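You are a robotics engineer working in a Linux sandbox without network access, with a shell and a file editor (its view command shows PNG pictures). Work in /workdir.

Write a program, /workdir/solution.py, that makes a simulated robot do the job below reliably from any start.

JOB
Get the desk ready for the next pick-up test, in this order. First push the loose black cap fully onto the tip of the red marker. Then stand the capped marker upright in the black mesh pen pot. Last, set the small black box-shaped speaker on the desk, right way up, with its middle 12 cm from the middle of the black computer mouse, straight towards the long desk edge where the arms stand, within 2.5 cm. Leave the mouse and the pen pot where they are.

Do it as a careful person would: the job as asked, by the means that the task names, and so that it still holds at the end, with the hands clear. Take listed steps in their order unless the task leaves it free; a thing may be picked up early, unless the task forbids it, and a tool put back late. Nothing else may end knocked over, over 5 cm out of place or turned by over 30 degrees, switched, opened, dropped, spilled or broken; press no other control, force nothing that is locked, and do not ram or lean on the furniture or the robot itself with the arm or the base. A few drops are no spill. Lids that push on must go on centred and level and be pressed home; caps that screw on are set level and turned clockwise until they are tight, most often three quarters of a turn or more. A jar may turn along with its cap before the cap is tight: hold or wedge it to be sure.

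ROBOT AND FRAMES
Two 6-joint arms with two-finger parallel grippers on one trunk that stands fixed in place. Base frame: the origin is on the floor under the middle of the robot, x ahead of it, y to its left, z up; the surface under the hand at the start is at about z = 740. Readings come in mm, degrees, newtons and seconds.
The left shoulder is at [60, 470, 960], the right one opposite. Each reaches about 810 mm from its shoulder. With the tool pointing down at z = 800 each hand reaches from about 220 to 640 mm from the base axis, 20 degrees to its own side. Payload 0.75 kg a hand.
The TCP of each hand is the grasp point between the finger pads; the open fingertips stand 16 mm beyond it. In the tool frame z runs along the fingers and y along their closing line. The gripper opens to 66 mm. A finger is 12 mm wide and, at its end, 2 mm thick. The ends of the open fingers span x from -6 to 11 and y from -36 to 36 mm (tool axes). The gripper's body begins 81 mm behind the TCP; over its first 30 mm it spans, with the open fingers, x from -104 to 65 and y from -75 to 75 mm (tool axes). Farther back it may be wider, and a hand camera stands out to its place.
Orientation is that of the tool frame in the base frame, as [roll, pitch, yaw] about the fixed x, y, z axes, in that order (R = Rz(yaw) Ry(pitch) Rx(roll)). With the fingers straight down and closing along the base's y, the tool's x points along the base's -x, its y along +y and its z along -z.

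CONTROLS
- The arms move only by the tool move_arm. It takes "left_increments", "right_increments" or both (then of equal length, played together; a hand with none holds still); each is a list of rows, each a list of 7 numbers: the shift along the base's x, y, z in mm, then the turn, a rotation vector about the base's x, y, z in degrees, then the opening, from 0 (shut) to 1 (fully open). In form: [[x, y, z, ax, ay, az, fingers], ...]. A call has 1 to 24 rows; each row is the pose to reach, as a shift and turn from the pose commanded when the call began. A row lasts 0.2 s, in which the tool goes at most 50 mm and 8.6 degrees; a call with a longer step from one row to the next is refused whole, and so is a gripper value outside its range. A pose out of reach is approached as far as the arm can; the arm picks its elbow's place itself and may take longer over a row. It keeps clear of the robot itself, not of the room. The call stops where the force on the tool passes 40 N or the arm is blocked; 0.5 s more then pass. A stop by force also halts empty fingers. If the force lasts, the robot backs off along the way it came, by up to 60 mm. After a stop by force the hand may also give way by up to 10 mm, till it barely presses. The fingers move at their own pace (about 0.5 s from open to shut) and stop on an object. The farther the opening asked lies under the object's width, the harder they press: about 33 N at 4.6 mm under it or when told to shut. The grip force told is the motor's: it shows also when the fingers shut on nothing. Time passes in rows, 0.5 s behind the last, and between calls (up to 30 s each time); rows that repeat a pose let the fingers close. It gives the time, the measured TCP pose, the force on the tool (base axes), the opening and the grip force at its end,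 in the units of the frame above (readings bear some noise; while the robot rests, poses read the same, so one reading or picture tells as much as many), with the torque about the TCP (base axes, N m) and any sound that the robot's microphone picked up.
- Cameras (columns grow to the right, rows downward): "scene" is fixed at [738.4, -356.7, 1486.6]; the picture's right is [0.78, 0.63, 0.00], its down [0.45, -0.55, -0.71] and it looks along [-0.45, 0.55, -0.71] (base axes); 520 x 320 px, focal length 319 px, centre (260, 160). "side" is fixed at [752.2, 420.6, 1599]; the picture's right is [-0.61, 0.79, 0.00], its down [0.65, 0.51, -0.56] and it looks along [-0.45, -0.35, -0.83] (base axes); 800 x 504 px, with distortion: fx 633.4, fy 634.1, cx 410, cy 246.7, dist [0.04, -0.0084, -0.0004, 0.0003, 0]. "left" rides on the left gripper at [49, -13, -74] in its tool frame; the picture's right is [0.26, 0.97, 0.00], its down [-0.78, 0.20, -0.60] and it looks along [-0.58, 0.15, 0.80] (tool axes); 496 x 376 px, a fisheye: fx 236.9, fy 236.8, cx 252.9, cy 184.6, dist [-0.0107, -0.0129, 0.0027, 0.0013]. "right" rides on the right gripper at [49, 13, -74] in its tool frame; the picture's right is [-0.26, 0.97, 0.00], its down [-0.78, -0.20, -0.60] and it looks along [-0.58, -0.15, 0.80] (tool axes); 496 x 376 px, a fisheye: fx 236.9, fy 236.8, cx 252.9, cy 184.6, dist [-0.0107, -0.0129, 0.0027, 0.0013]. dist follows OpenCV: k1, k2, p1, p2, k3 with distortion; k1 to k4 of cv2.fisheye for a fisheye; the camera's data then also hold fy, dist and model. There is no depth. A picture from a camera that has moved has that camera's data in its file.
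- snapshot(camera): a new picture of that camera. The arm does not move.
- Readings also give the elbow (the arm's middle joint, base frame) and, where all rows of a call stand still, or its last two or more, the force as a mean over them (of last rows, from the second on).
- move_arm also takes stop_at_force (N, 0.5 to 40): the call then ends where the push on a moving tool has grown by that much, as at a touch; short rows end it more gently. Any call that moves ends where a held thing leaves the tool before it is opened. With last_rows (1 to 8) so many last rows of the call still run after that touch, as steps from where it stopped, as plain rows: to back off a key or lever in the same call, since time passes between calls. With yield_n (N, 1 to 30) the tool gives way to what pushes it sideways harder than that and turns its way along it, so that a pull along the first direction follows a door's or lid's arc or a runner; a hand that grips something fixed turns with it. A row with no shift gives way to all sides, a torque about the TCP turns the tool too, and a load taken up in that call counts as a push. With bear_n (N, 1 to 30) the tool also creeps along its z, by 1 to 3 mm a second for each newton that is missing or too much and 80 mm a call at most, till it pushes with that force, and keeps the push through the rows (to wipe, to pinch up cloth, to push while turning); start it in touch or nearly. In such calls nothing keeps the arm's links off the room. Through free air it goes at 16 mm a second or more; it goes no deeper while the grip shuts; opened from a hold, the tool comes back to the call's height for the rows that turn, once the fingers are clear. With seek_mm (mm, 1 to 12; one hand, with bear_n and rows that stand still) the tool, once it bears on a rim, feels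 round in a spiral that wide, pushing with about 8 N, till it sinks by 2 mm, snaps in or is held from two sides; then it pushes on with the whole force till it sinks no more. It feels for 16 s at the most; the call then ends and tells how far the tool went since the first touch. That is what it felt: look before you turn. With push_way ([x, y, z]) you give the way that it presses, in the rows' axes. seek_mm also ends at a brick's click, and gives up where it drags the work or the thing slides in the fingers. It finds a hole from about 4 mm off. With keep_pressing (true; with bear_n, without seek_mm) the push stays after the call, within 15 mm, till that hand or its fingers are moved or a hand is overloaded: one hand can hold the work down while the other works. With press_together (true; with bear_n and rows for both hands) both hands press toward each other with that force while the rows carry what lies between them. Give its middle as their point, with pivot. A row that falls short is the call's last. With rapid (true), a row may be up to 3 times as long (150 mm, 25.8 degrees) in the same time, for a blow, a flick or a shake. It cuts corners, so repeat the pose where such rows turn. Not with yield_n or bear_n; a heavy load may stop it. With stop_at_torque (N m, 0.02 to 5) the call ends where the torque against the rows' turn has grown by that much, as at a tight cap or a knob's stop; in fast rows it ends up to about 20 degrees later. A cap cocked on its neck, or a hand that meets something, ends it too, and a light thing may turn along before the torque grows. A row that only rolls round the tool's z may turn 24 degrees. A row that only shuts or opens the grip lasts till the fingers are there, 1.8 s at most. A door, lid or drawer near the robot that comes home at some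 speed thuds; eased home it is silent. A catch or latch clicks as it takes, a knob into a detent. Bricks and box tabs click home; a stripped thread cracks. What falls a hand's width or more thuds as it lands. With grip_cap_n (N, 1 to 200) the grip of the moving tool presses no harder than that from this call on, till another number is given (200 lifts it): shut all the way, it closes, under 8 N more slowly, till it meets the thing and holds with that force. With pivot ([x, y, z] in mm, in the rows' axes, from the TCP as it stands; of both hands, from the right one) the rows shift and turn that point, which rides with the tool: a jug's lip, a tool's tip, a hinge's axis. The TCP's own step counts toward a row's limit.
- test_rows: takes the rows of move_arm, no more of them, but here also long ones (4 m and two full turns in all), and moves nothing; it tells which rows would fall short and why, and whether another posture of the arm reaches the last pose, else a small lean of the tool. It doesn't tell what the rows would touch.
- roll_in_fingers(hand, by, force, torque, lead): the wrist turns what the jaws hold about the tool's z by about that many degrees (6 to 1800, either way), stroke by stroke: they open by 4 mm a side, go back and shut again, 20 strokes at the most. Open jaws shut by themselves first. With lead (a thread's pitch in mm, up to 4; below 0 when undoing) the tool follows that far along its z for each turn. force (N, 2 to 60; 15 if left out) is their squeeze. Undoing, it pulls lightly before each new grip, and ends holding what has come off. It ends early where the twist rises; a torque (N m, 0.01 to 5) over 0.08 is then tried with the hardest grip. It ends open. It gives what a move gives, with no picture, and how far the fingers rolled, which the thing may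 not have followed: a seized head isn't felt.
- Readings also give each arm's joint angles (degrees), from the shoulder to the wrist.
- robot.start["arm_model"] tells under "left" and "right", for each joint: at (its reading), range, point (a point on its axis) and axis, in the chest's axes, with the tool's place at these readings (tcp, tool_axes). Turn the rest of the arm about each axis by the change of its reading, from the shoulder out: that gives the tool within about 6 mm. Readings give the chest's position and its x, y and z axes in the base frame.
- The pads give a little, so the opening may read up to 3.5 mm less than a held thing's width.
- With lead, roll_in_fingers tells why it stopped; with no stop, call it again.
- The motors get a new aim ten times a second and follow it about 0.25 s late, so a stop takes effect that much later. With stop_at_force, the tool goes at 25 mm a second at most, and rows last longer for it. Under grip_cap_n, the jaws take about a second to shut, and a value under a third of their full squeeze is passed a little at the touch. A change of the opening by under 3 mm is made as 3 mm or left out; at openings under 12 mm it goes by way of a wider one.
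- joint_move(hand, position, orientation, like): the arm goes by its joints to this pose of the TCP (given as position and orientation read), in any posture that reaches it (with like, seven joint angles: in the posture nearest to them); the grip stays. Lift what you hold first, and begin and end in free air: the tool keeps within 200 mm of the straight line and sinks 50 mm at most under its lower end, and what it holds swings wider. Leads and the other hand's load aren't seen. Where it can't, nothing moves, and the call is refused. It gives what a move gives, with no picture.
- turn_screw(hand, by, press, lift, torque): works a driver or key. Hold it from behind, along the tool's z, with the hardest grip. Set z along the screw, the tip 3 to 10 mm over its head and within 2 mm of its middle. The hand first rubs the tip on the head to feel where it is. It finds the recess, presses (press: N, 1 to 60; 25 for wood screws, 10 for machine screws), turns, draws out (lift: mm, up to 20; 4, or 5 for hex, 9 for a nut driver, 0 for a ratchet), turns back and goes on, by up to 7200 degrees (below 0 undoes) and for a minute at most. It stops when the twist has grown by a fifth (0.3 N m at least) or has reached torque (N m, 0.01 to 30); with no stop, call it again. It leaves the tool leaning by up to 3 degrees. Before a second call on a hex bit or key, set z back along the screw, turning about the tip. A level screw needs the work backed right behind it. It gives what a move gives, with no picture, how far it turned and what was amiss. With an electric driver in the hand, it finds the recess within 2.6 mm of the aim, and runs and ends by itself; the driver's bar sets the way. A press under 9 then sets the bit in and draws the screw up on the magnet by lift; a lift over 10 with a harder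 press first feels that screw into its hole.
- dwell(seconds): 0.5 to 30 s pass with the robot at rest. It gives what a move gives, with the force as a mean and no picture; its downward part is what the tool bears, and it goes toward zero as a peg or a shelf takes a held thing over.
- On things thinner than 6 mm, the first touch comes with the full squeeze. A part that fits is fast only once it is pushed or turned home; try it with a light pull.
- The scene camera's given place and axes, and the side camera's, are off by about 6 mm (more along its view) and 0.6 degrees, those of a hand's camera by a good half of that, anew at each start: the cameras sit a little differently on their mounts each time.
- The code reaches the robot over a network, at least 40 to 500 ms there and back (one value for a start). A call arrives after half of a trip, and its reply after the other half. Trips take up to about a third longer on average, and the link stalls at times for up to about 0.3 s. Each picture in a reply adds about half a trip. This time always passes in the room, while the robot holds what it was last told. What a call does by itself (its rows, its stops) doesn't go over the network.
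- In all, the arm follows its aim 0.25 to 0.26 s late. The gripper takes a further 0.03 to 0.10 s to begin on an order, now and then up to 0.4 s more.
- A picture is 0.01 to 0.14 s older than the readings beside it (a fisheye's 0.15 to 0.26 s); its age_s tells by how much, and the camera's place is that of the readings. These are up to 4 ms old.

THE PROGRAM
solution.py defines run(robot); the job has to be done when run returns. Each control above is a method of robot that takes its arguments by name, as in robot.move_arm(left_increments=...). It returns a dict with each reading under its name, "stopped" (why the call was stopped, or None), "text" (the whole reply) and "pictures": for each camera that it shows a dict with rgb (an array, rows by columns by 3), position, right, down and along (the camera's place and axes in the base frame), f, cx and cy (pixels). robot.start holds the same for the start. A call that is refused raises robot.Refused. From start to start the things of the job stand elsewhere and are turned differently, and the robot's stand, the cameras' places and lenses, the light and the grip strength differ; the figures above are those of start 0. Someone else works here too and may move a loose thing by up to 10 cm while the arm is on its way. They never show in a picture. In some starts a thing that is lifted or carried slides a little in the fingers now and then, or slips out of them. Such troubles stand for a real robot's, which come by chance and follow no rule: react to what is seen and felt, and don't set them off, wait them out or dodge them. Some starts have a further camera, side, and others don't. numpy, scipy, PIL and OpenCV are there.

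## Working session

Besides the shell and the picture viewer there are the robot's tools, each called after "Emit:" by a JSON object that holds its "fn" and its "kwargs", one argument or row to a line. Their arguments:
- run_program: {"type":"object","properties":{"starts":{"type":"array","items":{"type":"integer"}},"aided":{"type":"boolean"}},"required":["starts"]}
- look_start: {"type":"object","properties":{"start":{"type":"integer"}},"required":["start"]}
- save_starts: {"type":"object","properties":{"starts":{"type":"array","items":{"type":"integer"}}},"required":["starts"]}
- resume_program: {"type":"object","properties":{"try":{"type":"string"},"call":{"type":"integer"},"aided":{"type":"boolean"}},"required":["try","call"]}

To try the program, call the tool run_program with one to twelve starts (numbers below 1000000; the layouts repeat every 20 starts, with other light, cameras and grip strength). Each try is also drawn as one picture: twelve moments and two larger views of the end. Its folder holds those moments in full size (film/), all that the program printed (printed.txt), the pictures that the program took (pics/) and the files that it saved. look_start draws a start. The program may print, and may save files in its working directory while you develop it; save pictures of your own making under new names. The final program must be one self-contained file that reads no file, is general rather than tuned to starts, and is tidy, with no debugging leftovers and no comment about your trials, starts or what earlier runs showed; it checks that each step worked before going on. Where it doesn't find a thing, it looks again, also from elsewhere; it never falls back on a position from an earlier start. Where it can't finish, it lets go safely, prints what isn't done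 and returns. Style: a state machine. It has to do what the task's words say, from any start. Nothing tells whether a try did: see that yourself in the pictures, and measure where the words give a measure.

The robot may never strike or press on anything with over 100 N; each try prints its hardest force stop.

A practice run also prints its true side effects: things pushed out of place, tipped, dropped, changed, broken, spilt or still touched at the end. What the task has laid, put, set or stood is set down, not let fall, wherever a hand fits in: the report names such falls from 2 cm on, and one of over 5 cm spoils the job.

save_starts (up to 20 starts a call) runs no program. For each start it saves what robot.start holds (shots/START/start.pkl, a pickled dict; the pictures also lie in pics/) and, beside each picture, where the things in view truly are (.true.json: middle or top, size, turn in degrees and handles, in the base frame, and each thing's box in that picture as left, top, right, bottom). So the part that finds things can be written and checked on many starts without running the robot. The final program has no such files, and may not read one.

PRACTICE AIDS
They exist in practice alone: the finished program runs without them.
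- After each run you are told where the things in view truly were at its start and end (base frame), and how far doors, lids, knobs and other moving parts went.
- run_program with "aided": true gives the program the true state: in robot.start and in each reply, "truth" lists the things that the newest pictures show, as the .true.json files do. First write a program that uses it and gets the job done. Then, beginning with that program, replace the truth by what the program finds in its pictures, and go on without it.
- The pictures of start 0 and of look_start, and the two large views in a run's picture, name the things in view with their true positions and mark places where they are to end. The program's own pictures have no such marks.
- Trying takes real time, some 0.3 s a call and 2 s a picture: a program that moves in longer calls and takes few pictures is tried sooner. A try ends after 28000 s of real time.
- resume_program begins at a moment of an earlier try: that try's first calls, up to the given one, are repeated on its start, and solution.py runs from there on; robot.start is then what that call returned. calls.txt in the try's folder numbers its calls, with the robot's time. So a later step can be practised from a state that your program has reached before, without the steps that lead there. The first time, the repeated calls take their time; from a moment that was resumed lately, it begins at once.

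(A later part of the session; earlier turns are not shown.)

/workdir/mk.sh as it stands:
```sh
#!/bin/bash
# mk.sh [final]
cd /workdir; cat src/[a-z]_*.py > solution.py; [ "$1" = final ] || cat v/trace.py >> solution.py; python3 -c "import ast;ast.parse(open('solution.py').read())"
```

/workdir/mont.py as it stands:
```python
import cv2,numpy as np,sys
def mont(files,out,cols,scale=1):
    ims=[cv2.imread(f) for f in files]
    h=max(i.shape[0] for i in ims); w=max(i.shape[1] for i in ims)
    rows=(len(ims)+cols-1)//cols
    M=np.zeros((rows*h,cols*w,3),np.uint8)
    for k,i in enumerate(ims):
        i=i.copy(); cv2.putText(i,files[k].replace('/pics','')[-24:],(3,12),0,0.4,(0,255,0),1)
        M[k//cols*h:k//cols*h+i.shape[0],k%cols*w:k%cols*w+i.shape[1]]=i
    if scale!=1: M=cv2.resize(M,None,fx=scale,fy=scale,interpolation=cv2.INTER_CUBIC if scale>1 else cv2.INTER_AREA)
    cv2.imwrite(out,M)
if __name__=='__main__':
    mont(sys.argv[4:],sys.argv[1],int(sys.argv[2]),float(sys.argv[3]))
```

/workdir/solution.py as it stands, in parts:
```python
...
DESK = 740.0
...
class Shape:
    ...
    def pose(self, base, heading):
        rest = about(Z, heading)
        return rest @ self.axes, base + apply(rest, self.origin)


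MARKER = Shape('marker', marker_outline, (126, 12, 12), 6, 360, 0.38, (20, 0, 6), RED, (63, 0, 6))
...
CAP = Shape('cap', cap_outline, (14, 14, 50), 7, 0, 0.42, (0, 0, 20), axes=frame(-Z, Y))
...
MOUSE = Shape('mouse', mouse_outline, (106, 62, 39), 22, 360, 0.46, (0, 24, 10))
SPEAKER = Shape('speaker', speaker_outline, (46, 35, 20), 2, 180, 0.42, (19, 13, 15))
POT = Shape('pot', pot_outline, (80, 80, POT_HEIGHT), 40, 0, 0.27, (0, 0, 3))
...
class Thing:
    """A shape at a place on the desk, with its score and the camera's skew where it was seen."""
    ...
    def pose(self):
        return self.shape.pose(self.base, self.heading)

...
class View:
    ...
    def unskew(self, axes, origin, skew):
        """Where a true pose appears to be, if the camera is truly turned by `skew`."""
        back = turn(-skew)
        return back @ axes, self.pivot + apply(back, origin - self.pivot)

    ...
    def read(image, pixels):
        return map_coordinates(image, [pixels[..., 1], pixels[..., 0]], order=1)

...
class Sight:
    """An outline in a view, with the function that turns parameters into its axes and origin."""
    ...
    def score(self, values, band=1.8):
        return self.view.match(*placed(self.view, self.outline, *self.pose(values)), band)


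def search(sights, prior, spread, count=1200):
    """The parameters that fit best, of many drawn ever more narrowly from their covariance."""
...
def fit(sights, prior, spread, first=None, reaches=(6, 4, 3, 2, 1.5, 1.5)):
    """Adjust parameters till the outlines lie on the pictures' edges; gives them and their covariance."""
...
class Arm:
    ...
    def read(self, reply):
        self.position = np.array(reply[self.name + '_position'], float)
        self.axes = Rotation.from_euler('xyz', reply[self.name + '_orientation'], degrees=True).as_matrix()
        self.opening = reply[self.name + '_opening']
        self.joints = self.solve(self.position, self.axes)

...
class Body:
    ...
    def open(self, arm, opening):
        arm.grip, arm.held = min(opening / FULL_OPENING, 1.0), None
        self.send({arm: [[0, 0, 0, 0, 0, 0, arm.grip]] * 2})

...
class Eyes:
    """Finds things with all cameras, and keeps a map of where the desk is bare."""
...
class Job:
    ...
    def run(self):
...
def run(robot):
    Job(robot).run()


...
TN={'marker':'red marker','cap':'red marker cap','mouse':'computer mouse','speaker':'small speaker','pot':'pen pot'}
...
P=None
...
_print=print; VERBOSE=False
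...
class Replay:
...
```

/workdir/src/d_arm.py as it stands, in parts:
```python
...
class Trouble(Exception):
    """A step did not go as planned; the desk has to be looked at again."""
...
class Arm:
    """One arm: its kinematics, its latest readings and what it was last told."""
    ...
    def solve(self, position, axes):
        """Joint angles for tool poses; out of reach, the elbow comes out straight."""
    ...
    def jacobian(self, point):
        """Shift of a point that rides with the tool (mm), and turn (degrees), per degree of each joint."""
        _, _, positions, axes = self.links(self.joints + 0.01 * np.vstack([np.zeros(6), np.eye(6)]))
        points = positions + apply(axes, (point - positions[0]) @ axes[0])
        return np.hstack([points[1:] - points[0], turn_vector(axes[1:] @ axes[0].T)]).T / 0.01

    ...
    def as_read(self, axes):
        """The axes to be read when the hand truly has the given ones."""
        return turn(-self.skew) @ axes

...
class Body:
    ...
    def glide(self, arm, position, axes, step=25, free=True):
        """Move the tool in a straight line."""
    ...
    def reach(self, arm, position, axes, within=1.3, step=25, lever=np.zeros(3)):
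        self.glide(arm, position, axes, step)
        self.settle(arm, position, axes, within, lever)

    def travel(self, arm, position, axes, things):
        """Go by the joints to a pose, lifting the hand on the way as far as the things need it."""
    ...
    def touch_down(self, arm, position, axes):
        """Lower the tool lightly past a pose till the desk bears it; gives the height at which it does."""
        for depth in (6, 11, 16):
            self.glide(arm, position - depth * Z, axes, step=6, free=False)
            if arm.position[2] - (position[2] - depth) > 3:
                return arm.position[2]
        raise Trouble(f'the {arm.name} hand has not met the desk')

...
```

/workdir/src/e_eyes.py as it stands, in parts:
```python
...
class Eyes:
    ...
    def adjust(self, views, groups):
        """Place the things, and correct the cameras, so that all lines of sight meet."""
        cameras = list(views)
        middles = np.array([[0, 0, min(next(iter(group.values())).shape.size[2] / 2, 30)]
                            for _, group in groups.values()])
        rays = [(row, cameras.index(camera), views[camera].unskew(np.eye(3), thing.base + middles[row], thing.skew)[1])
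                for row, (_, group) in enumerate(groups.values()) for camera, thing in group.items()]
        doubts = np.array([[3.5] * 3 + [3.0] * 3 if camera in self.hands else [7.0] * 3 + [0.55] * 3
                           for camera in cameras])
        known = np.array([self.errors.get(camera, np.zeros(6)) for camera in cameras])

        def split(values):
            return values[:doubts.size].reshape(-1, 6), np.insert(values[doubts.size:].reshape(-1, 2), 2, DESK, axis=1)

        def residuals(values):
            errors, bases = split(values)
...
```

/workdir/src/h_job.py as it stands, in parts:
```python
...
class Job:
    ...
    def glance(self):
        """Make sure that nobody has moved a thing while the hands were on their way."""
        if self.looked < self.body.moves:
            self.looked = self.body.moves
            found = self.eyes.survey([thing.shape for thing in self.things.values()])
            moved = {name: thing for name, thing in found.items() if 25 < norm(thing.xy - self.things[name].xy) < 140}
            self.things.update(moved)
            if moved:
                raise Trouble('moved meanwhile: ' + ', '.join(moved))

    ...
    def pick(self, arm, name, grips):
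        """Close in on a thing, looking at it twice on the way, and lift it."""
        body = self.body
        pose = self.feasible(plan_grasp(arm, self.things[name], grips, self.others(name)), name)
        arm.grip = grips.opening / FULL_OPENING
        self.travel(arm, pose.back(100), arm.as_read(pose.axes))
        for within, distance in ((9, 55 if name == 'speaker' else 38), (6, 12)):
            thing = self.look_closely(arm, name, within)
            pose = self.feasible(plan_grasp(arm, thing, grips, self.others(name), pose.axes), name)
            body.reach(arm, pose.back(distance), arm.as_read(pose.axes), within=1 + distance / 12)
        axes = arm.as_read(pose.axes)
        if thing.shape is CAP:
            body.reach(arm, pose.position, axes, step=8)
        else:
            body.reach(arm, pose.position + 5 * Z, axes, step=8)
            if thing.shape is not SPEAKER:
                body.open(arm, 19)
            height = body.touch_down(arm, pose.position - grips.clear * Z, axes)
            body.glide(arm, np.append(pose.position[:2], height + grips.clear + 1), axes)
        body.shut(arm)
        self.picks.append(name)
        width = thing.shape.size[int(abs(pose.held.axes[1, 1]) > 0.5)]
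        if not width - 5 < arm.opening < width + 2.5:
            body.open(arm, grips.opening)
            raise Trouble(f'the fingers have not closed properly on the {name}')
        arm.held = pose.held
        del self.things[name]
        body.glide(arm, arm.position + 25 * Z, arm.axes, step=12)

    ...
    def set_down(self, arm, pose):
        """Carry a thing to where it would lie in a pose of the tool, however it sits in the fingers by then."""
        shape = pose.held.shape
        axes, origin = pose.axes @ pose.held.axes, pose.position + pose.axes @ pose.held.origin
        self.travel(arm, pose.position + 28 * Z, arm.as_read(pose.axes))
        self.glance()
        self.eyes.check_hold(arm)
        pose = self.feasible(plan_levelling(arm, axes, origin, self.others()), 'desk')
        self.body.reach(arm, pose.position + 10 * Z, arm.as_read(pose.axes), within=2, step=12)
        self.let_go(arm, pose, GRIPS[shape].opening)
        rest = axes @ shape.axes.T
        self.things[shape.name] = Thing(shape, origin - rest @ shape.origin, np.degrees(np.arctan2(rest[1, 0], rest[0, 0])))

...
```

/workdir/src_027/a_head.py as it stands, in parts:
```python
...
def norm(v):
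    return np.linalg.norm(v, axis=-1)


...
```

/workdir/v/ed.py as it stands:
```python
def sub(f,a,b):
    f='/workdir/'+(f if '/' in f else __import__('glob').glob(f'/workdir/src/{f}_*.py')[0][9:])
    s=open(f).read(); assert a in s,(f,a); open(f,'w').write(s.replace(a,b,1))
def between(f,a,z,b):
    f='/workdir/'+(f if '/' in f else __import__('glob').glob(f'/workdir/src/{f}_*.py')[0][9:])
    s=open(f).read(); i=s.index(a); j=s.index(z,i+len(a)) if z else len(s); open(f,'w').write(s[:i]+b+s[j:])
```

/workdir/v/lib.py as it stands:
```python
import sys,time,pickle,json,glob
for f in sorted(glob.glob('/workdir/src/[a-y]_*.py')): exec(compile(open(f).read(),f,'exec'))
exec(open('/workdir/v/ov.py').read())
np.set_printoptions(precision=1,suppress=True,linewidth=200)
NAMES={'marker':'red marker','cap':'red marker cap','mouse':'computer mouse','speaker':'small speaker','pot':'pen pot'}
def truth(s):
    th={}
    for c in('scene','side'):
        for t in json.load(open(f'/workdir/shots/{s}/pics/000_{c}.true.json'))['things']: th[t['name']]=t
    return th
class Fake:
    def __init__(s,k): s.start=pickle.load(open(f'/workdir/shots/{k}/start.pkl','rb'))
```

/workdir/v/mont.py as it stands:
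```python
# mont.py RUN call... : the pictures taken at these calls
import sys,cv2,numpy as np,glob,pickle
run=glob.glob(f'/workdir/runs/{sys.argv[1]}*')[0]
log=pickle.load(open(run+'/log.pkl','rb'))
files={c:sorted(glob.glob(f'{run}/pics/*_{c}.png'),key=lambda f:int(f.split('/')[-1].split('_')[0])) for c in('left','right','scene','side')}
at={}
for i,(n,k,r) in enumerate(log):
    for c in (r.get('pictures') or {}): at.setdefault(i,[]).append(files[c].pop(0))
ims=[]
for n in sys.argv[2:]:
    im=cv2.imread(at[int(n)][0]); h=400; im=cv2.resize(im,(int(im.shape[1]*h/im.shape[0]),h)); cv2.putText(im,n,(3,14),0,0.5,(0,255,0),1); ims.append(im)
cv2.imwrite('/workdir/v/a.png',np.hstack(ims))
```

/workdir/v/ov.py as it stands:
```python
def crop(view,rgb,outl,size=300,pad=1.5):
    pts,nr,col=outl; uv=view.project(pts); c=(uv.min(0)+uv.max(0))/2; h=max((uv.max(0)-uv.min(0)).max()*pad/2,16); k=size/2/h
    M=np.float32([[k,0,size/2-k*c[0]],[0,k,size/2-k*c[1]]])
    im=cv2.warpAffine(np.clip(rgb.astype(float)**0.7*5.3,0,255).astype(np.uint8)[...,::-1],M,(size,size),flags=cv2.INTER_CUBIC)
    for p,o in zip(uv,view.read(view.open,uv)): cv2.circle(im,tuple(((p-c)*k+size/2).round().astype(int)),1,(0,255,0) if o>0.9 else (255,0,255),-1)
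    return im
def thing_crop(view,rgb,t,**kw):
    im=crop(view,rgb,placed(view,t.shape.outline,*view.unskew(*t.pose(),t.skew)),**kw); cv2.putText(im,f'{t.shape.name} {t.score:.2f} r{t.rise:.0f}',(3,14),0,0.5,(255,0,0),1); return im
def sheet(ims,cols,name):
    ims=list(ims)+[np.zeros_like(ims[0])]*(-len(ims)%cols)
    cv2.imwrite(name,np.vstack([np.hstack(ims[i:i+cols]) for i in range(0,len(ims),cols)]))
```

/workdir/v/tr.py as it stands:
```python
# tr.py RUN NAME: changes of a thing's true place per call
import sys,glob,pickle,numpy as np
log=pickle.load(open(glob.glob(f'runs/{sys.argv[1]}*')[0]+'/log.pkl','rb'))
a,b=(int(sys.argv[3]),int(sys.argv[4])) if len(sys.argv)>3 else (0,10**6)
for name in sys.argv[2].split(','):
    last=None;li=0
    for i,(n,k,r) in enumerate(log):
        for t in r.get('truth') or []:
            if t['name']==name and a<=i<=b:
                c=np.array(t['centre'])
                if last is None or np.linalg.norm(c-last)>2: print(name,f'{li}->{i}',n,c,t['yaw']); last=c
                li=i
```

View /workdir/v/a.png

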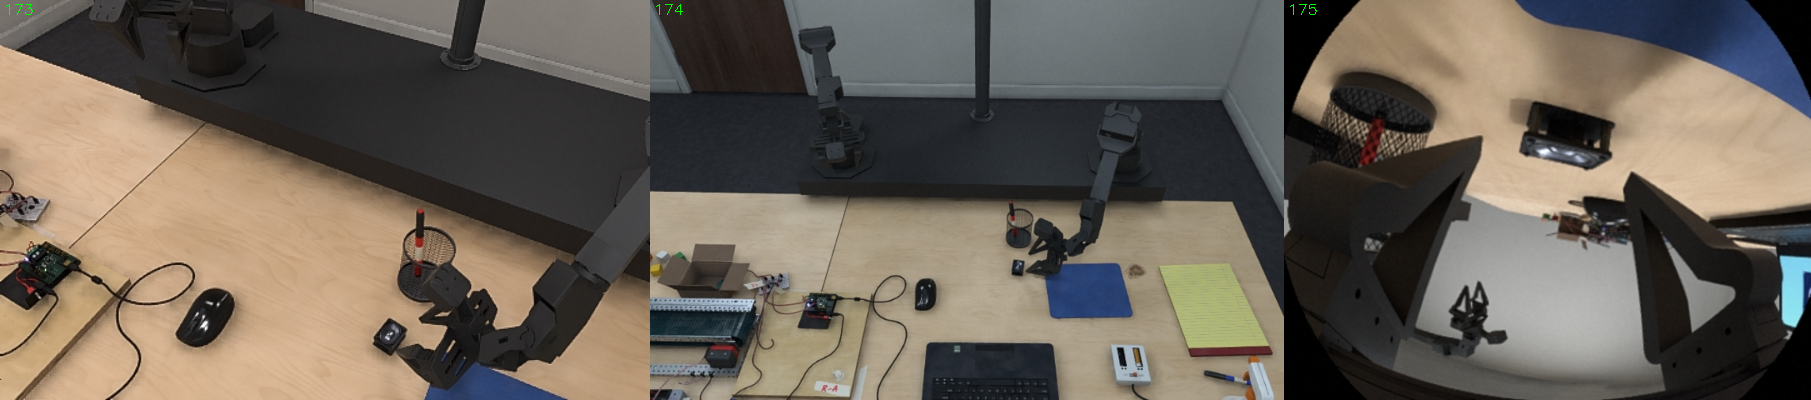

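```bash
cd /workdir; cat > v/truehand.py <<'E'
# truehand.py RUN : true pose of the hand at each close look, from the true places of the things
import sys,glob,pickle
src=open(glob.glob(f'/workdir/runs/{sys.argv[1]}*')[0]+'/solution.py').read(); exec(src)
_cl=Eyes.close_look
def cl(s,arm,thing,within):
    view=s.views[arm.name]; r=_cl(s,arm,thing,within)
    if r is None: return r
    sights=[]
    for n,sh in(('speaker',SPEAKER),('mouse',MOUSE),('pot',POT),('cap',CAP),('marker',MARKER)):
        t=P.T.get(TN[n])
        if not t or n not in JOB.things or JOB.things[n].shape is not sh: continue
        th=Thing(sh,np.r_[t['centre'][:2],DESK],(t['yaw']+(0 if n=='speaker' else 90)) if sh.period else 0)
        sights.append((n,Sight(view,sh.outline,lambda v,th=th: view.unskew(th.pose()[0],th.pose()[1]-v[...,:3],v[...,3:]))))
    t=np.r_[P.T[TN[thing.shape.name]]['centre'][:2],DESK]
    prior=np.r_[t-r.base,r.skew],np.diag(np.array([6,6,6,2.5,2.5,2.5])**2); S=[x for _,x in sights]
    v,cov=fit(S,*prior,search(S,*prior,2500))
    _print(R.i,arm.name[0],thing.shape.name[:3],'q',arm.joints.round(),'est',t-r.base,r.skew,'true',v[:3],v[3:],'sd',np.sqrt(np.diag(cov))[[2,3,4]],[f'{n[0]}{x.score(v):.1f}' for n,x in sights])
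    return r
Eyes.close_look=cl
R=Replay(sys.argv[1])
print=lambda *a:0
try: run(R)
except End: pass
E
python3 v/truehand.py 030_start15 | cut -c1-220; python3 v/tr.py 030_start15 'small speaker,pen pot' 160 260 | cut -c1-200
```

```text
11 r mar q [  66.   43.   71.  -30.   60. -101.] est [-2.9 -6.5 -1. ] [-0.1 -1.9 -1.1] true [-0.1 -4.1  0.5] [ 0.4  0.2 -4.8] sd [1.  0.4 0.3] ['s0.8', 'm0.0', 'p0.2', 'c0.5', 'm1.0']
16 r mar q [  62.   49.   70.  -28.   50. -107.] est [ 0.9 -6.   1.4] [-0.1 -0.4 -1.1] true [ 1.8 -5.2  1.6] [ 0.2  0.7 -4.8] sd [0.7 0.3 0.6] ['s0.8', 'm0.0', 'p0.0', 'c0.3', 'm1.0']
38 l cap q [-41.  38.  81. -30.  35.  50.] est [-11.9  -8.8  -1.7] [ 4.4 -4.4 -1.8] true [-11.2  -6.1  -2.2] [ 4.5 -5.9 -4.9] sd [2.  0.4 0.5] ['s0.0', 'm0.8', 'p0.0', 'c1.0']
43 l cap q [-40.  49.  68. -37.  37.  51.] est [-12.9  -6.6  -5.5] [ 4.  -5.6 -2. ] true [-11.8  -7.3  -6.5] [ 4.  -5.8 -3.4] sd [1.  0.3 0.4] ['s0.0', 'm0.5', 'p0.0', 'c0.9']
136 l pot q [-27.  21.  76. -26.  86.  97.] est [-9.4 -3.8 -2.9] [ 7.  -6.5 -0.9] true [-8.7 -4.  -6.2] [ 5.9 -6.7 -2.9] sd [1.2 0.3 0.4] ['s0.9', 'm0.6', 'p0.6']
142 l pot q [-38.  18.  98. -38.  66.  97.] est [ -5.2  -2.8 -12.1] [ 6.2 -6.2 -1.2] true [ -7.8  -0.7 -13.5] [ 4.7 -7.3 -4.9] sd [1.  0.3 0.3] ['s0.3', 'm0.6', 'p0.5']
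171 l spe q [-16.  39.  93. -58.  64. 115.] est [-16.3   1.6  -3.3] [ 9.4 -3.  -4. ] true [-15.3  -0.2 -13.7] [ 4.9 -3.5 -5.6] sd [0.6 0.2 0.3] ['s0.8', 'm0.4', 'p0.4']
176 l spe q [-19.  42.  95. -70.  54. 123.] est [-18.5   1.   -6.3] [10.1 -3.2 -4.3] true [-18.   -3.5 -13.9] [ 4.7 -3.3 -6. ] sd [0.4 0.2 0.2] ['s0.8', 'm0.5', 'p0.4']
208 l spe q [-35.  43.  64. -13.  75. -27.] est [ -0.8 -10.   -3.1] [ 7.9 -4.6 -4. ] true [-1.5 -4.2 -3.3] [ 4.3 -5.1 -4.5] sd [2.8 0.8 1.5] ['s0.9', 'm0.4', 'p0.0']
233 l spe q [-15.  36.  99. -64.  58. 119.] est [-15.7  -0.4  -2.4] [ 9.7 -3.  -6.2] true [-17.4  -2.2 -13.4] [ 5.  -3.5 -5.7] sd [0.6 0.2 0.3] ['s0.8', 'm0.7', 'p0.3']
238 l spe q [-19.  42.  95. -71.  55. 123.] est [-17.2   0.8  -6.3] [ 9.7 -2.7 -6.7] true [-17.4  -3.5  -7.4] [11.  -4.1 -7.4] sd [0.8 0.3 0.2] ['s0.8', 'm0.1', 'p0.4']
270 l spe q [-35.  43.  64. -12.  75. -30.] est [-0.5 -9.6 -2.8] [ 7.7 -4.1 -5.9] true [-1.3 -3.6 -3. ] [ 4.3 -4.6 -4.8] sd [2.9 0.8 1.4] ['s0.9', 'm0.5', 'p0.0']
275 l spe q [-36.  45.  68. -12.  70. -26.] est [-0.9 -6.6 -3.4] [ 7.2 -4.1 -6.1] true [-1.7 -3.  -4.3] [ 3.7 -4.9 -4.8] sd [2.1 0.8 1.9] ['s0.9', 'm0.1', 'p0.0']
324 r spe q [ 53.  34.  82.  10.  67. -92.] est [-3.4 -8.3  0.4] [ 2.1 -2.  -1.8] true [-4.6 -8.8  0.8] [ 2.2 -2.6 -5.6] sd [2.7 0.9 1.5] ['s0.9', 'm0.0', 'p0.1']
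329 r spe q [ 52.  38.  82.  11.  63. -97.] est [ 1.4 -5.6  0.2] [ 2.  -0.3 -1.9] true [ 1.6 -6.5  0.9] [ 1.6 -0.1 -6.3] sd [2.  1.  1.1] ['s0.9', 'm0.0', 'p0.1']
small speaker 0->160 snapshot [452. 123. 750.] 170.0
pen pot 0->160 snapshot [328. 128. 789.] 178.0
```

```bash
cd /workdir; python3 - <<'E'
s=open('v/truehand.py').read()
s=s.replace("    v,cov=fit(S,*prior,search(S,*prior,2500))\n","""    fits=[]
    for sk in (r.skew,0.5*r.skew):
        pr=np.r_[t-r.base,sk],np.diag(np.array([8,8,8,3,3,3])**2); fits.append(fit(S,*pr,search(S,*pr,2500)))
    v,cov=max(fits,key=lambda f:sum(x.score(f[0]) for x in S))
    DATA.append(dict(run=sys.argv[1],i=R.i,arm=arm.name,name=thing.shape.name,q=arm.joints,pos=arm.position,axes=arm.axes,est=np.r_[t-r.base,r.skew],v=v,cov=cov,scores={n:x.score(v) for n,x in sights},held=bool(arm.held),lag=arm.command-arm.joints))
""").replace("R=Replay","DATA=[]\nR=Replay")+"pickle.dump(DATA,open(f'/tmp/th_{sys.argv[1]}.pkl','wb'))\n"
open('v/truehand.py','w').write(s)
E
export OMP_NUM_THREADS=1; time (ls runs | grep -E '^0(17|18|27|30)_' | xargs -P2 -I{} sh -c 'timeout 250 python3 v/truehand.py {} > /tmp/th_{}.txt 2>&1'); ls /tmp/th_*.pkl | wc -l
```

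```text
Still running in the background as job /tmp/bash_jobs.1000/5c3693e29538 (pid 5817).
```

```bash
cd /workdir; ls /tmp/th_*.pkl | wc -l; wc -l /tmp/th_*.txt
```

```text
15
    8 /tmp/th_017_start0.txt
    4 /tmp/th_017_start1.txt
    6 /tmp/th_017_start2.txt
   10 /tmp/th_017_start4.txt
    8 /tmp/th_017_start5.txt
    8 /tmp/th_017_start6.txt
   10 /tmp/th_018_start1.txt
    9 /tmp/th_018_start2.txt
    0 /tmp/th_018_start5.txt
    8 /tmp/th_018_start7.txt
   13 /tmp/th_018_start8.txt
    8 /tmp/th_018_start9.txt
    0 /tmp/th_027_start10.txt
    8 /tmp/th_027_start11.txt
   10 /tmp/th_027_start12.txt
    8 /tmp/th_027_start13.txt
   11 /tmp/th_027_start14.txt
    0 /tmp/th_030_start10.txt
    0 /tmp/th_030_start15.txt
  129 total
```

```bash
cd /workdir; cat > v/th2.py <<'E'
exec(open('v/lib.py').read())
D=[d for f in sorted(glob.glob('/tmp/th_*.pkl')) for d in pickle.load(open(f,'rb'))]
G=[d for d in D if sum(s>0.38 for s in d['scores'].values())>=2 and np.sqrt(np.diag(d['cov']))[2]<1.6]
print(len(D),len(G))
V=np.array([d['v'] for d in G]); print('rms',np.sqrt((V**2).mean(0)))
for L in (0,60,100,140,180,220):
    res=np.array([d['v'][:3]-np.cross(np.radians(d['v'][3:]),L*d['axes'][:,2]) for d in G]); print(L,'mean',res.mean(0),'sd',res.std(0))
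st=pickle.load(open('shots/0/start.pkl','rb')); A={n:Arm(n,st) for n in('left','right')}
import itertools
for (run,arm),g in itertools.groupby(sorted(G,key=lambda d:(d['run'],d['arm'])),key=lambda d:(d['run'],d['arm'])):
    for d in list(g)[1::2]:
        a=A[arm]; a.joints=d['q']; J=a.jacobian(d['pos']); dq=np.linalg.solve(J,d['v'])
        print(run[:3]+run[9:],arm[0],d['name'][:3],d['q'].round(),'v',d['v'],'dq',dq,'est err',d['est']-d['v'])
E
python3 v/th2.py | cut -c1-200
```

```text
129 62
rms [4.8 6.4 4.1 1.7 2.3 2.1]
0 mean [-2.4 -0.8  2.9] sd [4.1 6.4 2.9]
60 mean [-3.3 -0.6  2.7] sd [4.9 6.4 3. ]
100 mean [-3.9 -0.5  2.5] sd [5.7 6.6 3.2]
140 mean [-4.5 -0.3  2.4] sd [6.6 6.9 3.6]
180 mean [-5.1 -0.2  2.2] sd [7.7 7.4 4.1]
220 mean [-5.7 -0.1  2.1] sd [8.7 8.  4.6]
0172 r mar [  60.   50.   68.  -21.   41. -106.] v [ 3.   8.5  3.5 -1.9 -1.5 -3.7] dq [ 1.5  2.6 -5.8 -3.8  5.9  5.6] est err [-5.5 -7.8  0.1  2.7 -0.6  2.7]
0174 l mar [-46.  50.  63.   6.  54. -48.] v [-1.6 -3.3  6.2  0.3  1.   1.2] dq [-0.3  0.4 -2.2 -0.5  2.9 -1. ] est err [-2.8  3.5 -3.9 -1.1 -2.4 -0.6]
0174 l cap [-45.  49.  67.  17.  33. -26.] v [-1.3 -6.2  6.5  0.9  1.1  1.2] dq [-0.8  0.8 -3.5 -0.4  4.4 -0.8] est err [-0.8 11.3 -4.7 -2.7 -0.4 -0.3]
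0174 l pot [-43.  22.  92. -33.  61.  84.] v [-1.8 -9.4  6.2  1.4  1.   1.3] dq [-1.3  0.8 -2.9  1.6  1.8 -4.8] est err [ 1.5  4.3 -4.4  1.2 -0.3  0.5]
0176 l spe [-10.  34. 107. -70.  44. 121.] v [ 0.6 -0.3  4.3  0.8 -0.8 -0.8] dq [-0.3 -0.8 -0.1  1.4 -0.3 -0.5] est err [-7.4 -0.5 -5.7  1.2  0.6  1.9]
0181 l mar [-64.  53.  61.  30.  59. 107.] v [ 6.2 12.5  1.1 -3.2  5.   4.5] dq [ 2.8 -1.8  1.6 -6.3 -0.8  0.5] est err [-3.7 -3.   0.7  4.6 -4.3 -3.3]
0181 r cap [ 34.  53.  60.  37.  54. -73.] v [-5.1 -1.1  1.9 -0.3 -2.3  0.8] dq [ 0.6 -2.2  3.9 -0.3 -3.  -2.1] est err [ 0.3 -2.5 -0.6  2.7  0.7 -0.8]
0181 r pot [ 51.  41.  62.  19.  44. -28.] v [-4.2  7.8  1.8 -3.  -2.3  1.8] dq [ 1.6  1.4 -3.7 -5.3  2.9  2.4] est err [ 3.4  0.4  0.  -0.1  2.5 -2.7]
0181 r spe [53. 40. 78. -8. 60. 86.] v [-3.2  1.7  0.6  1.2 -2.8  2. ] dq [ 1.  -1.9  3.7 -2.  -4.5  0.5] est err [-0.4  4.6 -0.5 -4.1 -0.2 -2.6]
0182 r cap [ 59.  41.  79. -39.  34.  64.] v [-5.3  4.2 -1.7  0.8 -2.7 -0.6] dq [ 1.5  0.   1.6 -7.  -1.2  7.8] est err [-4.4 -2.1  2.8  0.4 -0.5  0.5]
0187 l cap [-53.  49.  69.  23.  32. -38.] v [-1.2  3.8  0.6  0.2 -1.9  0.9] dq [-0.5 -0.9  2.4  5.2 -1.5 -5.2] est err [ 1.6 -0.1  0.9  0.3  2.1 -0.2]
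0187 r mar [  60.   52.   62.  -22.   60. -105.] v [ 1.5  9.2  8.  -2.9 -4.1  5.4] dq [ 1.9  0.7 -1.9 -5.1  1.2 -2. ] est err [-1.9 -2.8  0.7  4.4 -2.4 -3.7]
0188 l mar [-49.  59.  50.  20.  55. 119.] v [-3.4 -6.9  6.6  0.7 -3.1 -1. ] dq [-1.5 -1.   1.6  3.9 -1.5 -2.4] est err [-2.   1.4 -3.8 -2.1 -2.2 -0. ]
0188 l cap [-48.  54.  59.  23.  31. -36.] v [-7.8 -7.8  3.1  0.1 -3.3 -1.8] dq [-1.5 -1.2  3.   6.  -3.4 -4.1] est err [-2.6  1.7  1.3 -0.5 -0.1 -0.5]
0188 r mar [ 57.  43.  83.  -8.  81. -18.] v [-7.4  3.9  5.6  1.4  2.7  1.5] dq [ 0.1 -0.8  0.1  2.2  0.6 -3. ] est err [-3.2  0.6  0.1 -1.  -4.3 -0.9]
0188 r spe [ 40.  27. 102.  11.  51. -87.] v [-0.1 -0.   5.7  2.7 -0.2  2. ] dq [-0.9 -1.4  1.3  2.7 -1.2 -4.8] est err [ 1.4  0.2 -2.6  0.5  1.8 -1.5]
0189 l cap [-53.  51.  67.  26.  25. -36.] v [ -8.7 -13.    3.   -0.7  -2.1  -1.5] dq [-1.6  0.1  0.3  4.6 -1.6 -3.8] est err [ 1.8 -0.2 -0.3  0.1  0.5 -1.1]
02711 l cap [-52.  48.  70.  23.  32. -39.] v [-5.7 -5.8  3.5  0.3 -1.6 -2.9] dq [-0.8 -0.7  1.2  1.2 -1.6  1.2] est err [ 1.6 -1.6 -0.   0.3  1.4  2.5]
02711 r mar [  63.   50.   68.  -29.   54. -101.] v [ 3.5 -3.4  3.1 -0.6  0.9  1. ] dq [-0.7 -0.4 -0.1  1.3  0.5 -2.7] est err [-0.8 -0.4  1.   0.7 -0.9 -0.9]
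02712 l pot [ -59.    5.  119.   36.   66. -110.] v [ -0.1 -11.6   2.5  -3.4  -3.1  -1.8] dq [-1.6 -1.3  1.3  2.1 -3.5 -3.2] est err [ 3.4  0.4 -0.9  0.1  1.6 -1.3]
02713 l cap [-46.  47.  72.  21.  29. -31.] v [-3.8 -1.8  3.6 -1.5 -0.2  0.2] dq [-0.2 -1.1  1.7  0.1 -1.8 -1.3] est err [ 3.3 -0.6 -0.8  0.3  1.5 -0.9]
02713 l pot [-24.  26.  86. -34.  67.  88.] v [-0.3  0.6 -1.2 -0.2 -1.2  1.4] dq [-0.1 -1.1  2.  -0.2 -2.6 -0.1] est err [ 0.2 -6.3  0.7  3.5  0.2 -2.2]
02713 r mar [  56.   56.   56.  -19.   45. -113.] v [-4.9  1.7  5.8  2.2  0.6 -2.1] dq [ 0.3 -1.5  2.   0.4 -1.3  3. ] est err [-1.5  0.6 -0.2 -1.  -2.   1.7]
02714 l cap [-55.  40.  81.  17.  22. -29.] v [-3.6  2.3 -0.7  1.3 -2.4 -2. ] dq [-0.6 -0.7  1.9  4.6 -1.4 -1.6] est err [-2.2 -0.3  1.3 -0.3  0.2  1.3]
02714 l pot [ -72.   18.  100.   40.   62. -102.] v [ 0.1  0.   0.7  1.5 -1.1 -1.4] dq [-0.5  0.2  0.1  1.5  0.5  0.6] est err [ 6.2  1.4 -0.1 -1.   3.5 -1.1]
02714 r spe [ 56.  27. 104. -21.  53. -47.] v [ 8.  -7.   3.4 -3.5 -2.5  1.8] dq [ 0.5  0.4 -0.5 -4.7  2.1  1.3] est err [ 4.9  4.  -2.2 -3.7  3.9  0.2]
```

```bash
cd /workdir; kill -- -$(cat /tmp/bash_jobs.1000/5c3693e29538/pid); sed -n '1,/== cap_marker/p' runs/030_start10/trace.txt | grep -v seen | cut -c1-170 | head -40; python3 v/tr.py 030_start10 'red marker' 0 140 | cut -c1-150; sed -n '/== stand_marker/,$p' runs/030_start10/trace.txt | grep -v seen | cut -c1-170
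```

```text
[0 0s] == take marker right 4.4 (21,) []
[12 28s]    close mar [421. -52.] h4 s0.99 e[ 8. -2.] z-3 skew [ 1.5 -2.2 -0.3]
[17 35s]    close mar [415. -52.] h3 s0.99 e[ 2. -2.] z-6 skew [ 2.4 -0.2 -0.5]
[21 46s]    touch 4.0 [-6.1, -4.3, 19.9]
[23 50s]    shut right 11.2 20.9
[24 51s] == take cap left 2.5 (-42,) []
[29 59s]    STOPPED stopped in row 5 (right hand): the held thing left the tool; the commanded pose is now the measured one
!! fetch_parts: the marker has slipped out of the right hand
[29 59s] == recover
[29 59s] == survey
[44 80s] == take marker right 12.3 (0, 15, -15, 30, -30, -42) ['left']
[54 100s]    close mar [439. -30.] h308 s0.97 e[1. 0.] z-4 skew [ 2.4 -0.8 -0.9]
[59 109s]    close mar [441. -33.] h308 s1.00 e[ 3. -3.] z-5 skew [ 1.3 -2.4 -0.8]
[71 132s]    touch 1.8 [-3.9, -5.3, 5.1]
[73 136s]    shut right 10.7 21.1
[74 140s] == pass_on
[86 161s]    in_fingers [(0.65, array([-0.2, -0.3, -2.4,  0.6,  0.4])), (0.66, array([-0.2, -0.4, -2.8,  1. ,  0.3]))]
[89 174s]    touch -6.3 [-9.4, -9.1, 7.4]
[98 197s] == take marker left 0.5 (28,) []
[107 208s]    close mar [470.  31.] h-99 s0.97 e[ 0. -2.] z1 skew [-0.6  0.2 -0.2]
[112 216s]    close mar [471.  33.] h-99 s0.99 e[1. 0.] z1 skew [ 0.1  0.1 -0.2]
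[118 232s]    touch 3.2 [10.0, -5.8, 9.7]
[120 236s]    shut left 10.7 21.1
[121 239s] == take cap right 0.6 (-42,) []
[136 266s]    close cap [507. -73.] h0 s0.96 e[ 7. -3.] z-1 skew [ 2.3 -0.2 -0.5]
[142 273s]    close cap [505. -72.] h0 s0.97 e[ 5. -2.] z-0 skew [ 2.9  1.  -0.4]
[146 284s]    shut right 12.2 21.1
[147 286s] == cap_marker
red marker 0->0 start [413. -50. 746.] -90.0
red marker 23->24 move_arm [414. -52. 771.] -90.0
red marker 28->29 move_arm [438. -30. 746.] -145.0
red marker 70->71 move_arm [443. -27. 746.] -166.0
red marker 71->72 move_arm [439. -30. 746.] -163.0
red marker 72->73 move_arm [436. -32. 746.] -137.0
red marker 73->74 move_arm [438. -31. 768.] -138.0
red marker 78->79 move_arm [437. -12. 908.] -146.0
red marker 79->80 move_arm [460.  26. 888.] -75.0
red marker 80->81 move_arm [470.  37. 794.] -25.0
red marker 85->86 snapshot [469.  36. 792.] -22.0
red marker 86->87 move_arm [467.  33. 761.] 12.0
red marker 87->88 move_arm [466.  36. 747.] 8.0
red marker 88->89 move_arm [469.  36. 747.] 5.0
red marker 89->90 move_arm [470.  34. 747.] 9.0
red marker 118->119 move_arm [472.  32. 746.] -109.0
red marker 119->120 move_arm [468.  34. 746.] 140.0
red marker 120->121 move_arm [463.  36. 758.] 100.0
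red marker 125->126 move_arm [492.  36. 892.] 153.0
red marker 126->127 move_arm [295. 287. 783.] -20.0
red marker 131->132 move_arm [293. 289. 782.] -20.0
[207 370s] == stand_marker
[220 397s]    in_fingers [(0.74, array([-0.2,  0.1,  0.5, -0.6,  0.1])), (0.62, array([ 4.4,  0.4,  1.8,  0.4, -0.2]))]
[224 397s]    close pot [324.  43.] h0 s0.47 e[-6.  0.] z-3 skew [ 2.6  4.1 -0.8]
[233 412s]    close pot [329.  38.] h0 s0.36 e[-1. -5.] z-1 skew [ 2.1  4.2 -2.1]
[235 421s]    touch -2.4 [0.7, 3.5, 7.6]
[238 426s] == survey
[252 444s]    red_in True
[252 444s] == take speaker left 9.7 (-10, 5, -24, 20, -35, -43) ['right']
[262 465s]    close spe [571.   8.] h149 s0.81 e[-0.  3.] z1 skew [ 1.5  0.  -1.1]
[267 472s]    close spe [572.   6.] h149 s0.81 e[1. 1.] z1 skew [ 1.8  0.1 -1. ]
[276 495s]    touch 2.6 [3.3, -5.1, 10.6]
[278 499s]    shut left 33.6 20.7
[279 502s] == pass_on
[290 514s]    in_fingers [(0.68, array([-2.9, -0.5, -0.7,  0.9, -0.3])), (0.76, array([-7.4, -0.6, -3.5,  5. , -0.4]))]
[296 530s]    touch 0.1 [-11.8, 13.9, 7.6]
[304 540s]    in_fingers [(0.59, array([ 14.7,   7.9,  -3.3, -11.2,   4.1])), (0.74, array([  2.9,   2.4, -17.2,   1.6,   0.2]))]
[312 561s] == take speaker right 2.7 (-10,) []
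[322 575s]    close spe [494. -56.] h118 s0.87 e[-0.  1.] z-0 skew [ 3.8  1.1 -1.8]
[328 585s]    close spe [495. -56.] h118 s0.87 e[1. 1.] z-2 skew [ 4.3  0.5 -1.8]
[334 601s]    touch 0.4 [8.1, 6.3, 8.4]
[336 605s]    shut right 32.9 21.2
[337 607s] == place_speaker
[349 625s]    in_fingers [(0.86, array([-1.7,  0.5, -3.7, -2.2, -0.4])), (0.86, array([-1.4,  0.3, -4.1, -1.6, -0.9]))]
[354 637s]    touch -1.1 [2.8, 4.4, 16.4]
[358 641s]    in_fingers [(0.46, array([-14.6,  -1.3,  -1.1,   1.7,  -0.8])), (0.86, array([ -1.6,  -0.5, -16.4,   3.5,  -0.4]))]
[360 645s] == survey
[374 661s]    red_in True
[374 661s] == take speaker right 0.7 (-10,) []
[384 680s]    close spe [ 296. -173.] h140 s0.93 e[-2.  6.] z-1 skew [ 5.7  1.5 -2.2]
[389 687s]    close spe [ 295. -178.] h140 s0.96 e[-3.  1.] z-0 skew [ 6.   2.7 -2.3]
[396 701s]    touch -0.5 [-0.2, -2.9, 21.3]
[398 704s]    shut right 31.6 21.2
[399 706s] == place_speaker
[410 719s]    in_fingers [(0.89, array([-5.2,  0.2, -1. , -2.2, -0.2])), (0.89, array([-5.2,  0.1, -1. , -2.6, -0.4]))]
[413 729s]    touch 2.5 [-6.5, -12.3, 20.9]
[417 733s]    in_fingers [(0.44, array([-19. ,  -1.5,  -1.3,   0.8,  -0.8])), (0.81, array([ -6.3,  -0.5, -17.4,   4.7,  -0.1]))]
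[419 737s] == survey
[433 755s]    red_in True
!! The desk is ready.
!! 434 calls, picks ['marker', 'marker', 'marker', 'cap', 'speaker', 'speaker', 'speaker'] pecks 3
```

```bash
cd /workdir; python3 - <<'E'
exec(open('v/ed.py').read())
between('d','''        for depth in (6, 11, 16):''','''        raise Trouble(f'the {arm.name} hand has not met''','''        for depth in np.arange(position[2] - arm.position[2] + 5, 19, 4):
            self.glide(arm, position - depth * Z, axes, step=6, free=False)
            if arm.position[2] - (position[2] - depth) > np.clip(6 - depth / 2, 3, 6):
                return arm.position[2]
''')
between('h','''            body.reach(arm, pose.position + 5 * Z, axes, step=8)''','''            height = body.touch_down''','''            body.reach(arm, pose.position + (11 if thing.shape is SPEAKER else 6) * Z, axes, step=8)
            if thing.shape is not SPEAKER:
                body.open(arm, 19)
''')
sub('h',"for within, distance in ((9, 55 if name == 'speaker' else 38), (6, 12)):","for within, distance in zip((9, 6), (55, 22) if name == 'speaker' else (38, 12)):")
sub('h',"pose.position + 10 * Z, arm.as_read(pose.axes), within=2, step=12)","pose.position + 16 * Z, arm.as_read(pose.axes), within=2, step=12)")
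sub('h',"self.travel(arm, pose.position + 28 * Z,","self.travel(arm, pose.position + 30 * Z,")
sub('h','''            moved = {name: thing for name, thing in found.items() if 25 < norm(thing.xy - self.things[name].xy) < 140}
''','''            moved = {name: thing for name, thing in found.items()
                     if thing.score > 0.42 and 28 < norm(thing.xy - self.things[name].xy) < 140}
''')
sub('e',"[[3.5] * 3 + [3.0] * 3 if camera","[[6.0] * 3 + [3.0] * 3 if camera")
E
./mk.sh final
```

```text
(no output)
```

Emit:
{"fn": "run_program", "kwargs": {
  "starts": [115,109]
}}

```text
start 115: the program ran to its end; ended at 424 s after 290 calls; force stops 0; side effects: none; picture: runs/031_start115/film.png
truly, at the start (base frame, mm): red marker middle [413.0, 0.0, 746.0], turned -90.0 degrees; pen pot middle [328.0, 128.0, 789.0], turned 178.0 degrees; small speaker middle [452.0, 123.0, 750.0], turned 170.0 degrees; desk top [595.0, -350.0, 740.0], turned -90.0 degrees; computer mouse middle [553.0, -145.0, 760.0], turned -89.0 degrees; red marker cap middle [500.0, -20.0, 765.0], turned -90.0 degrees; main mouse button middle [579.0, -132.0, 763.0], turned to -0.0 degrees (shut 0.0, open 2.0); scroll wheel middle [584.0, -144.0, 761.0], turned to -0.0 degrees (shut 0.0, open 360.0); menu mouse button middle [583.0, -157.0, 762.0], turned to -0.0 degrees (shut 0.0, open 2.0); mouse mat middle [520.0, 320.0, 742.0], turned -87.0 degrees; small usb plug middle [592.0, -362.0, 772.0], turned -2.0 degrees; usb cable middle [665.0, -235.0, 747.0]
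truly, at the end (base frame, mm): red marker middle [314.0, 108.0, 807.0], turned -119.0 degrees; pen pot middle [328.0, 128.0, 789.0], turned 178.0 degrees; small speaker middle [434.0, -151.0, 750.0], turned -148.0 degrees; desk top [595.0, -350.0, 740.0], turned -90.0 degrees; computer mouse middle [553.0, -145.0, 760.0], turned -89.0 degrees; red marker cap middle [310.0, 100.0, 856.0], turned -146.0 degrees; mouse mat middle [520.0, 320.0, 742.0], turned -87.0 degrees; menu mouse button middle [583.0, -157.0, 762.0], turned to -0.0 degrees (shut 0.0, open 2.0); main mouse button middle [579.0, -132.0, 763.0], turned to -0.0 degrees (shut 0.0, open 2.0); scroll wheel middle [584.0, -144.0, 761.0], turned to -0.0 degrees (shut 0.0, open 360.0); small usb plug middle [592.0, -362.0, 772.0], turned -2.0 degrees; round power plug middle [645.0, -384.0, 774.0], turned -2.0 degrees; board power socket middle [645.0, -400.0, 774.0], slid to 0.0 (shut 0.0, open 0.0); usb cable middle [665.0, -235.0, 747.0]; green circuit board middle [626.0, -443.0, 769.0], turned -92.0 degrees; wide tape strip middle [551.0, -526.0, 740.0], turned -90.0 degrees
truly, parts that move: main mouse button turns from 0 (shut) to 2 (open) degrees: -0 at the start, -0 to -0 on the way, -0 at the end; scroll wheel turns from 0 (shut) to 360 (open) degrees: -0 at the start, -0 to -0 on the way, -0 at the end; menu mouse button turns from 0 (shut) to 2 (open) degrees: -0 at the start, -0 to -0 on the way, -0 at the end; back arrow key slides from 0 (shut) to 2 (open) mm: -0 at the start, -0 to -0 on the way, -0 at the end; second alt key slides from 0 (shut) to 2 (open) mm: -0 at the start, -0 to -0 on the way, -0 at the end; down arrow key slides from 0 (shut) to 2 (open) mm: -0 at the start, -0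 to -0 on the way, -0 at the end; second ctrl key slides from 0 (shut) to 2 (open) mm: -0 at the start, -0 to -0 on the way, -0 at the end; space key slides from 0 (shut) to 2 (open) mm: -0 at the start, -0 to -0 on the way, -0 at the end
fetch_speaker: moved meanwhile: speaker
The desk is ready.

start 109: the program ran to its end; ended at 300 s after 225 calls; force stops 0; side effects: none; picture: runs/031_start109/film.png
truly, at the start (base frame, mm): red marker middle [413.0, -50.0, 746.0], turned -90.0 degrees; pen pot middle [267.0, 40.0, 789.0], turned 10.0 degrees; small speaker middle [570.0, -69.0, 750.0], turned -155.0 degrees; desk top [595.0, -400.0, 740.0], turned -90.0 degrees; computer mouse middle [617.0, -146.0, 760.0], turned -89.0 degrees; red marker cap middle [500.0, -70.0, 765.0], turned -90.0 degrees; mouse mat middle [520.0, 270.0, 742.0], turned -87.0 degrees
truly, at the end (base frame, mm): red marker middle [252.0, 22.0, 807.0], turned -123.0 degrees; pen pot middle [267.0, 40.0, 789.0], turned 10.0 degrees; small speaker middle [490.0, -138.0, 750.0], turned 155.0 degrees; desk top [595.0, -400.0, 740.0], turned -90.0 degrees; computer mouse middle [617.0, -146.0, 760.0], turned -89.0 degrees; red marker cap middle [248.0, 14.0, 856.0], turned 178.0 degrees; mouse mat middle [520.0, 270.0, 742.0], turned -87.0 degrees; small usb plug middle [592.0, -412.0, 772.0], turned -2.0 degrees; board usb socket middle [591.0, -449.0, 772.0], slid to 0.0 (shut 0.0, open 0.0); menu mouse button middle [647.0, -157.0, 762.0], turned to -0.0 degrees (shut 0.0, open 2.0); main mouse button middle [643.0, -132.0, 763.0], turned to -0.0 degrees (shut 0.0, open 2.0); scroll wheel middle [648.0, -144.0, 761.0], turned to -0.0 degrees (shut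 0.0, open 360.0); usb cable middle [665.0, -285.0, 747.0]; round power plug middle [645.0, -434.0, 774.0], turned -2.0 degrees; board power socket middle [645.0, -450.0, 774.0], slid to 0.0 (shut 0.0, open 0.0); seventh lead plug middle [626.0, -489.0, 785.0], turned -92.0 degrees
truly, parts that move: main mouse button turns from 0 (shut) to 2 (open) degrees: -0 at the start, -0 to -0 on the way, -0 at the end; scroll wheel turns from 0 (shut) to 360 (open) degrees: -0 at the start, -0 to -0 on the way, -0 at the end; menu mouse button turns from 0 (shut) to 2 (open) degrees: -0 at the start, -0 to -0 on the way, -0 at the end; board usb socket slides from 0 (shut) to 0 (open) mm: 0 at the start, 0 to 0 on the way, 0 at the end; back arrow key slides from 0 (shut) to 2 (open) mm: -0 at the start, -0 to -0 on the way, -0 at the end; down arrow key slides from 0 (shut) to 2 (open) mm: -0 at the start, -0 to -0 on the way, -0 at the end; second ctrl key slides from 0 (shut) to 2 (open) mm: -0 at the start, -0 to -0 on the way, -0 at the end; space key slides from 0 (shut) to 2 (open) mm: -0 at the start, -0 to -0 on the way, -0 at the end
The desk is ready.
```

View /workdir/runs/031_start115/film.png

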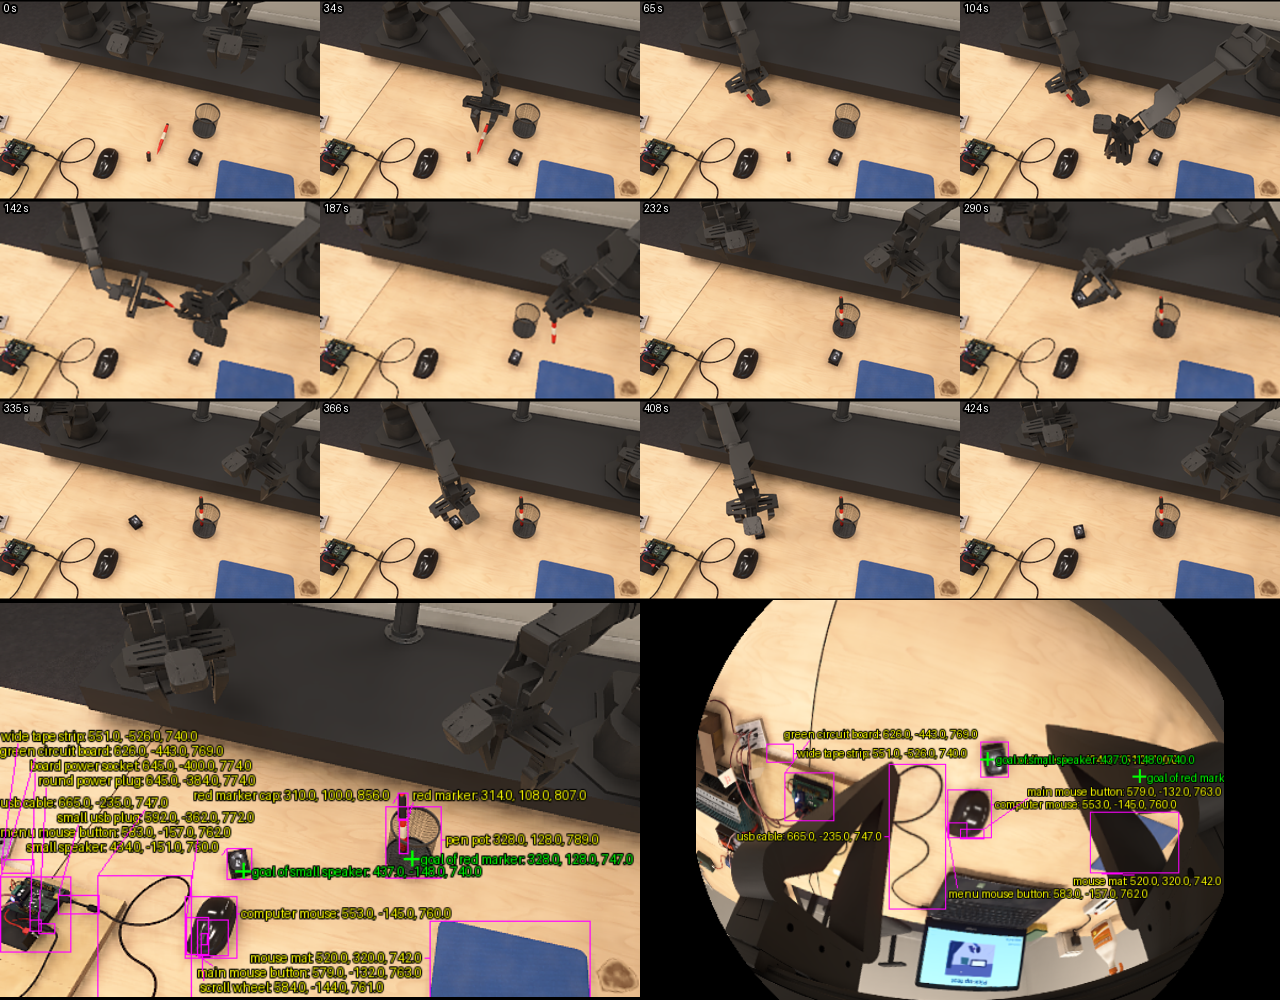

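```bash
cd /workdir; cp solution.py keep_031.py; python3 v/mont.py 019_start7 0 >/dev/null 2>&1; ls runs/019_start7/pics | tail -8; ls runs/021_start7/pics | tail -8; tail -5 runs/021_start7/trace.txt | cut -c1-200
```

```text
383_left.json
383_left.png
385_left.json
385_left.png
404_left.json
404_left.png
407_left.json
407_left.png
912_left.json
912_left.png
914_left.json
914_left.png
931_left.json
931_left.png
933_left.json
933_left.png
[869 1430s]    close spe [540. 151.] h119 s0.85 e[-3.  0.] z-5 skew [ 2.  -0.6 -0.3]
[874 1437s]    touch 2.4 [-18.2, 12.9, 15.8]
[876 1440s]    shut left 45.1 32.5
[881 1452s]    touch 1.4 [-14.1, 6.9, 11.4]
!! 886 calls, picks [] pecks 0
```

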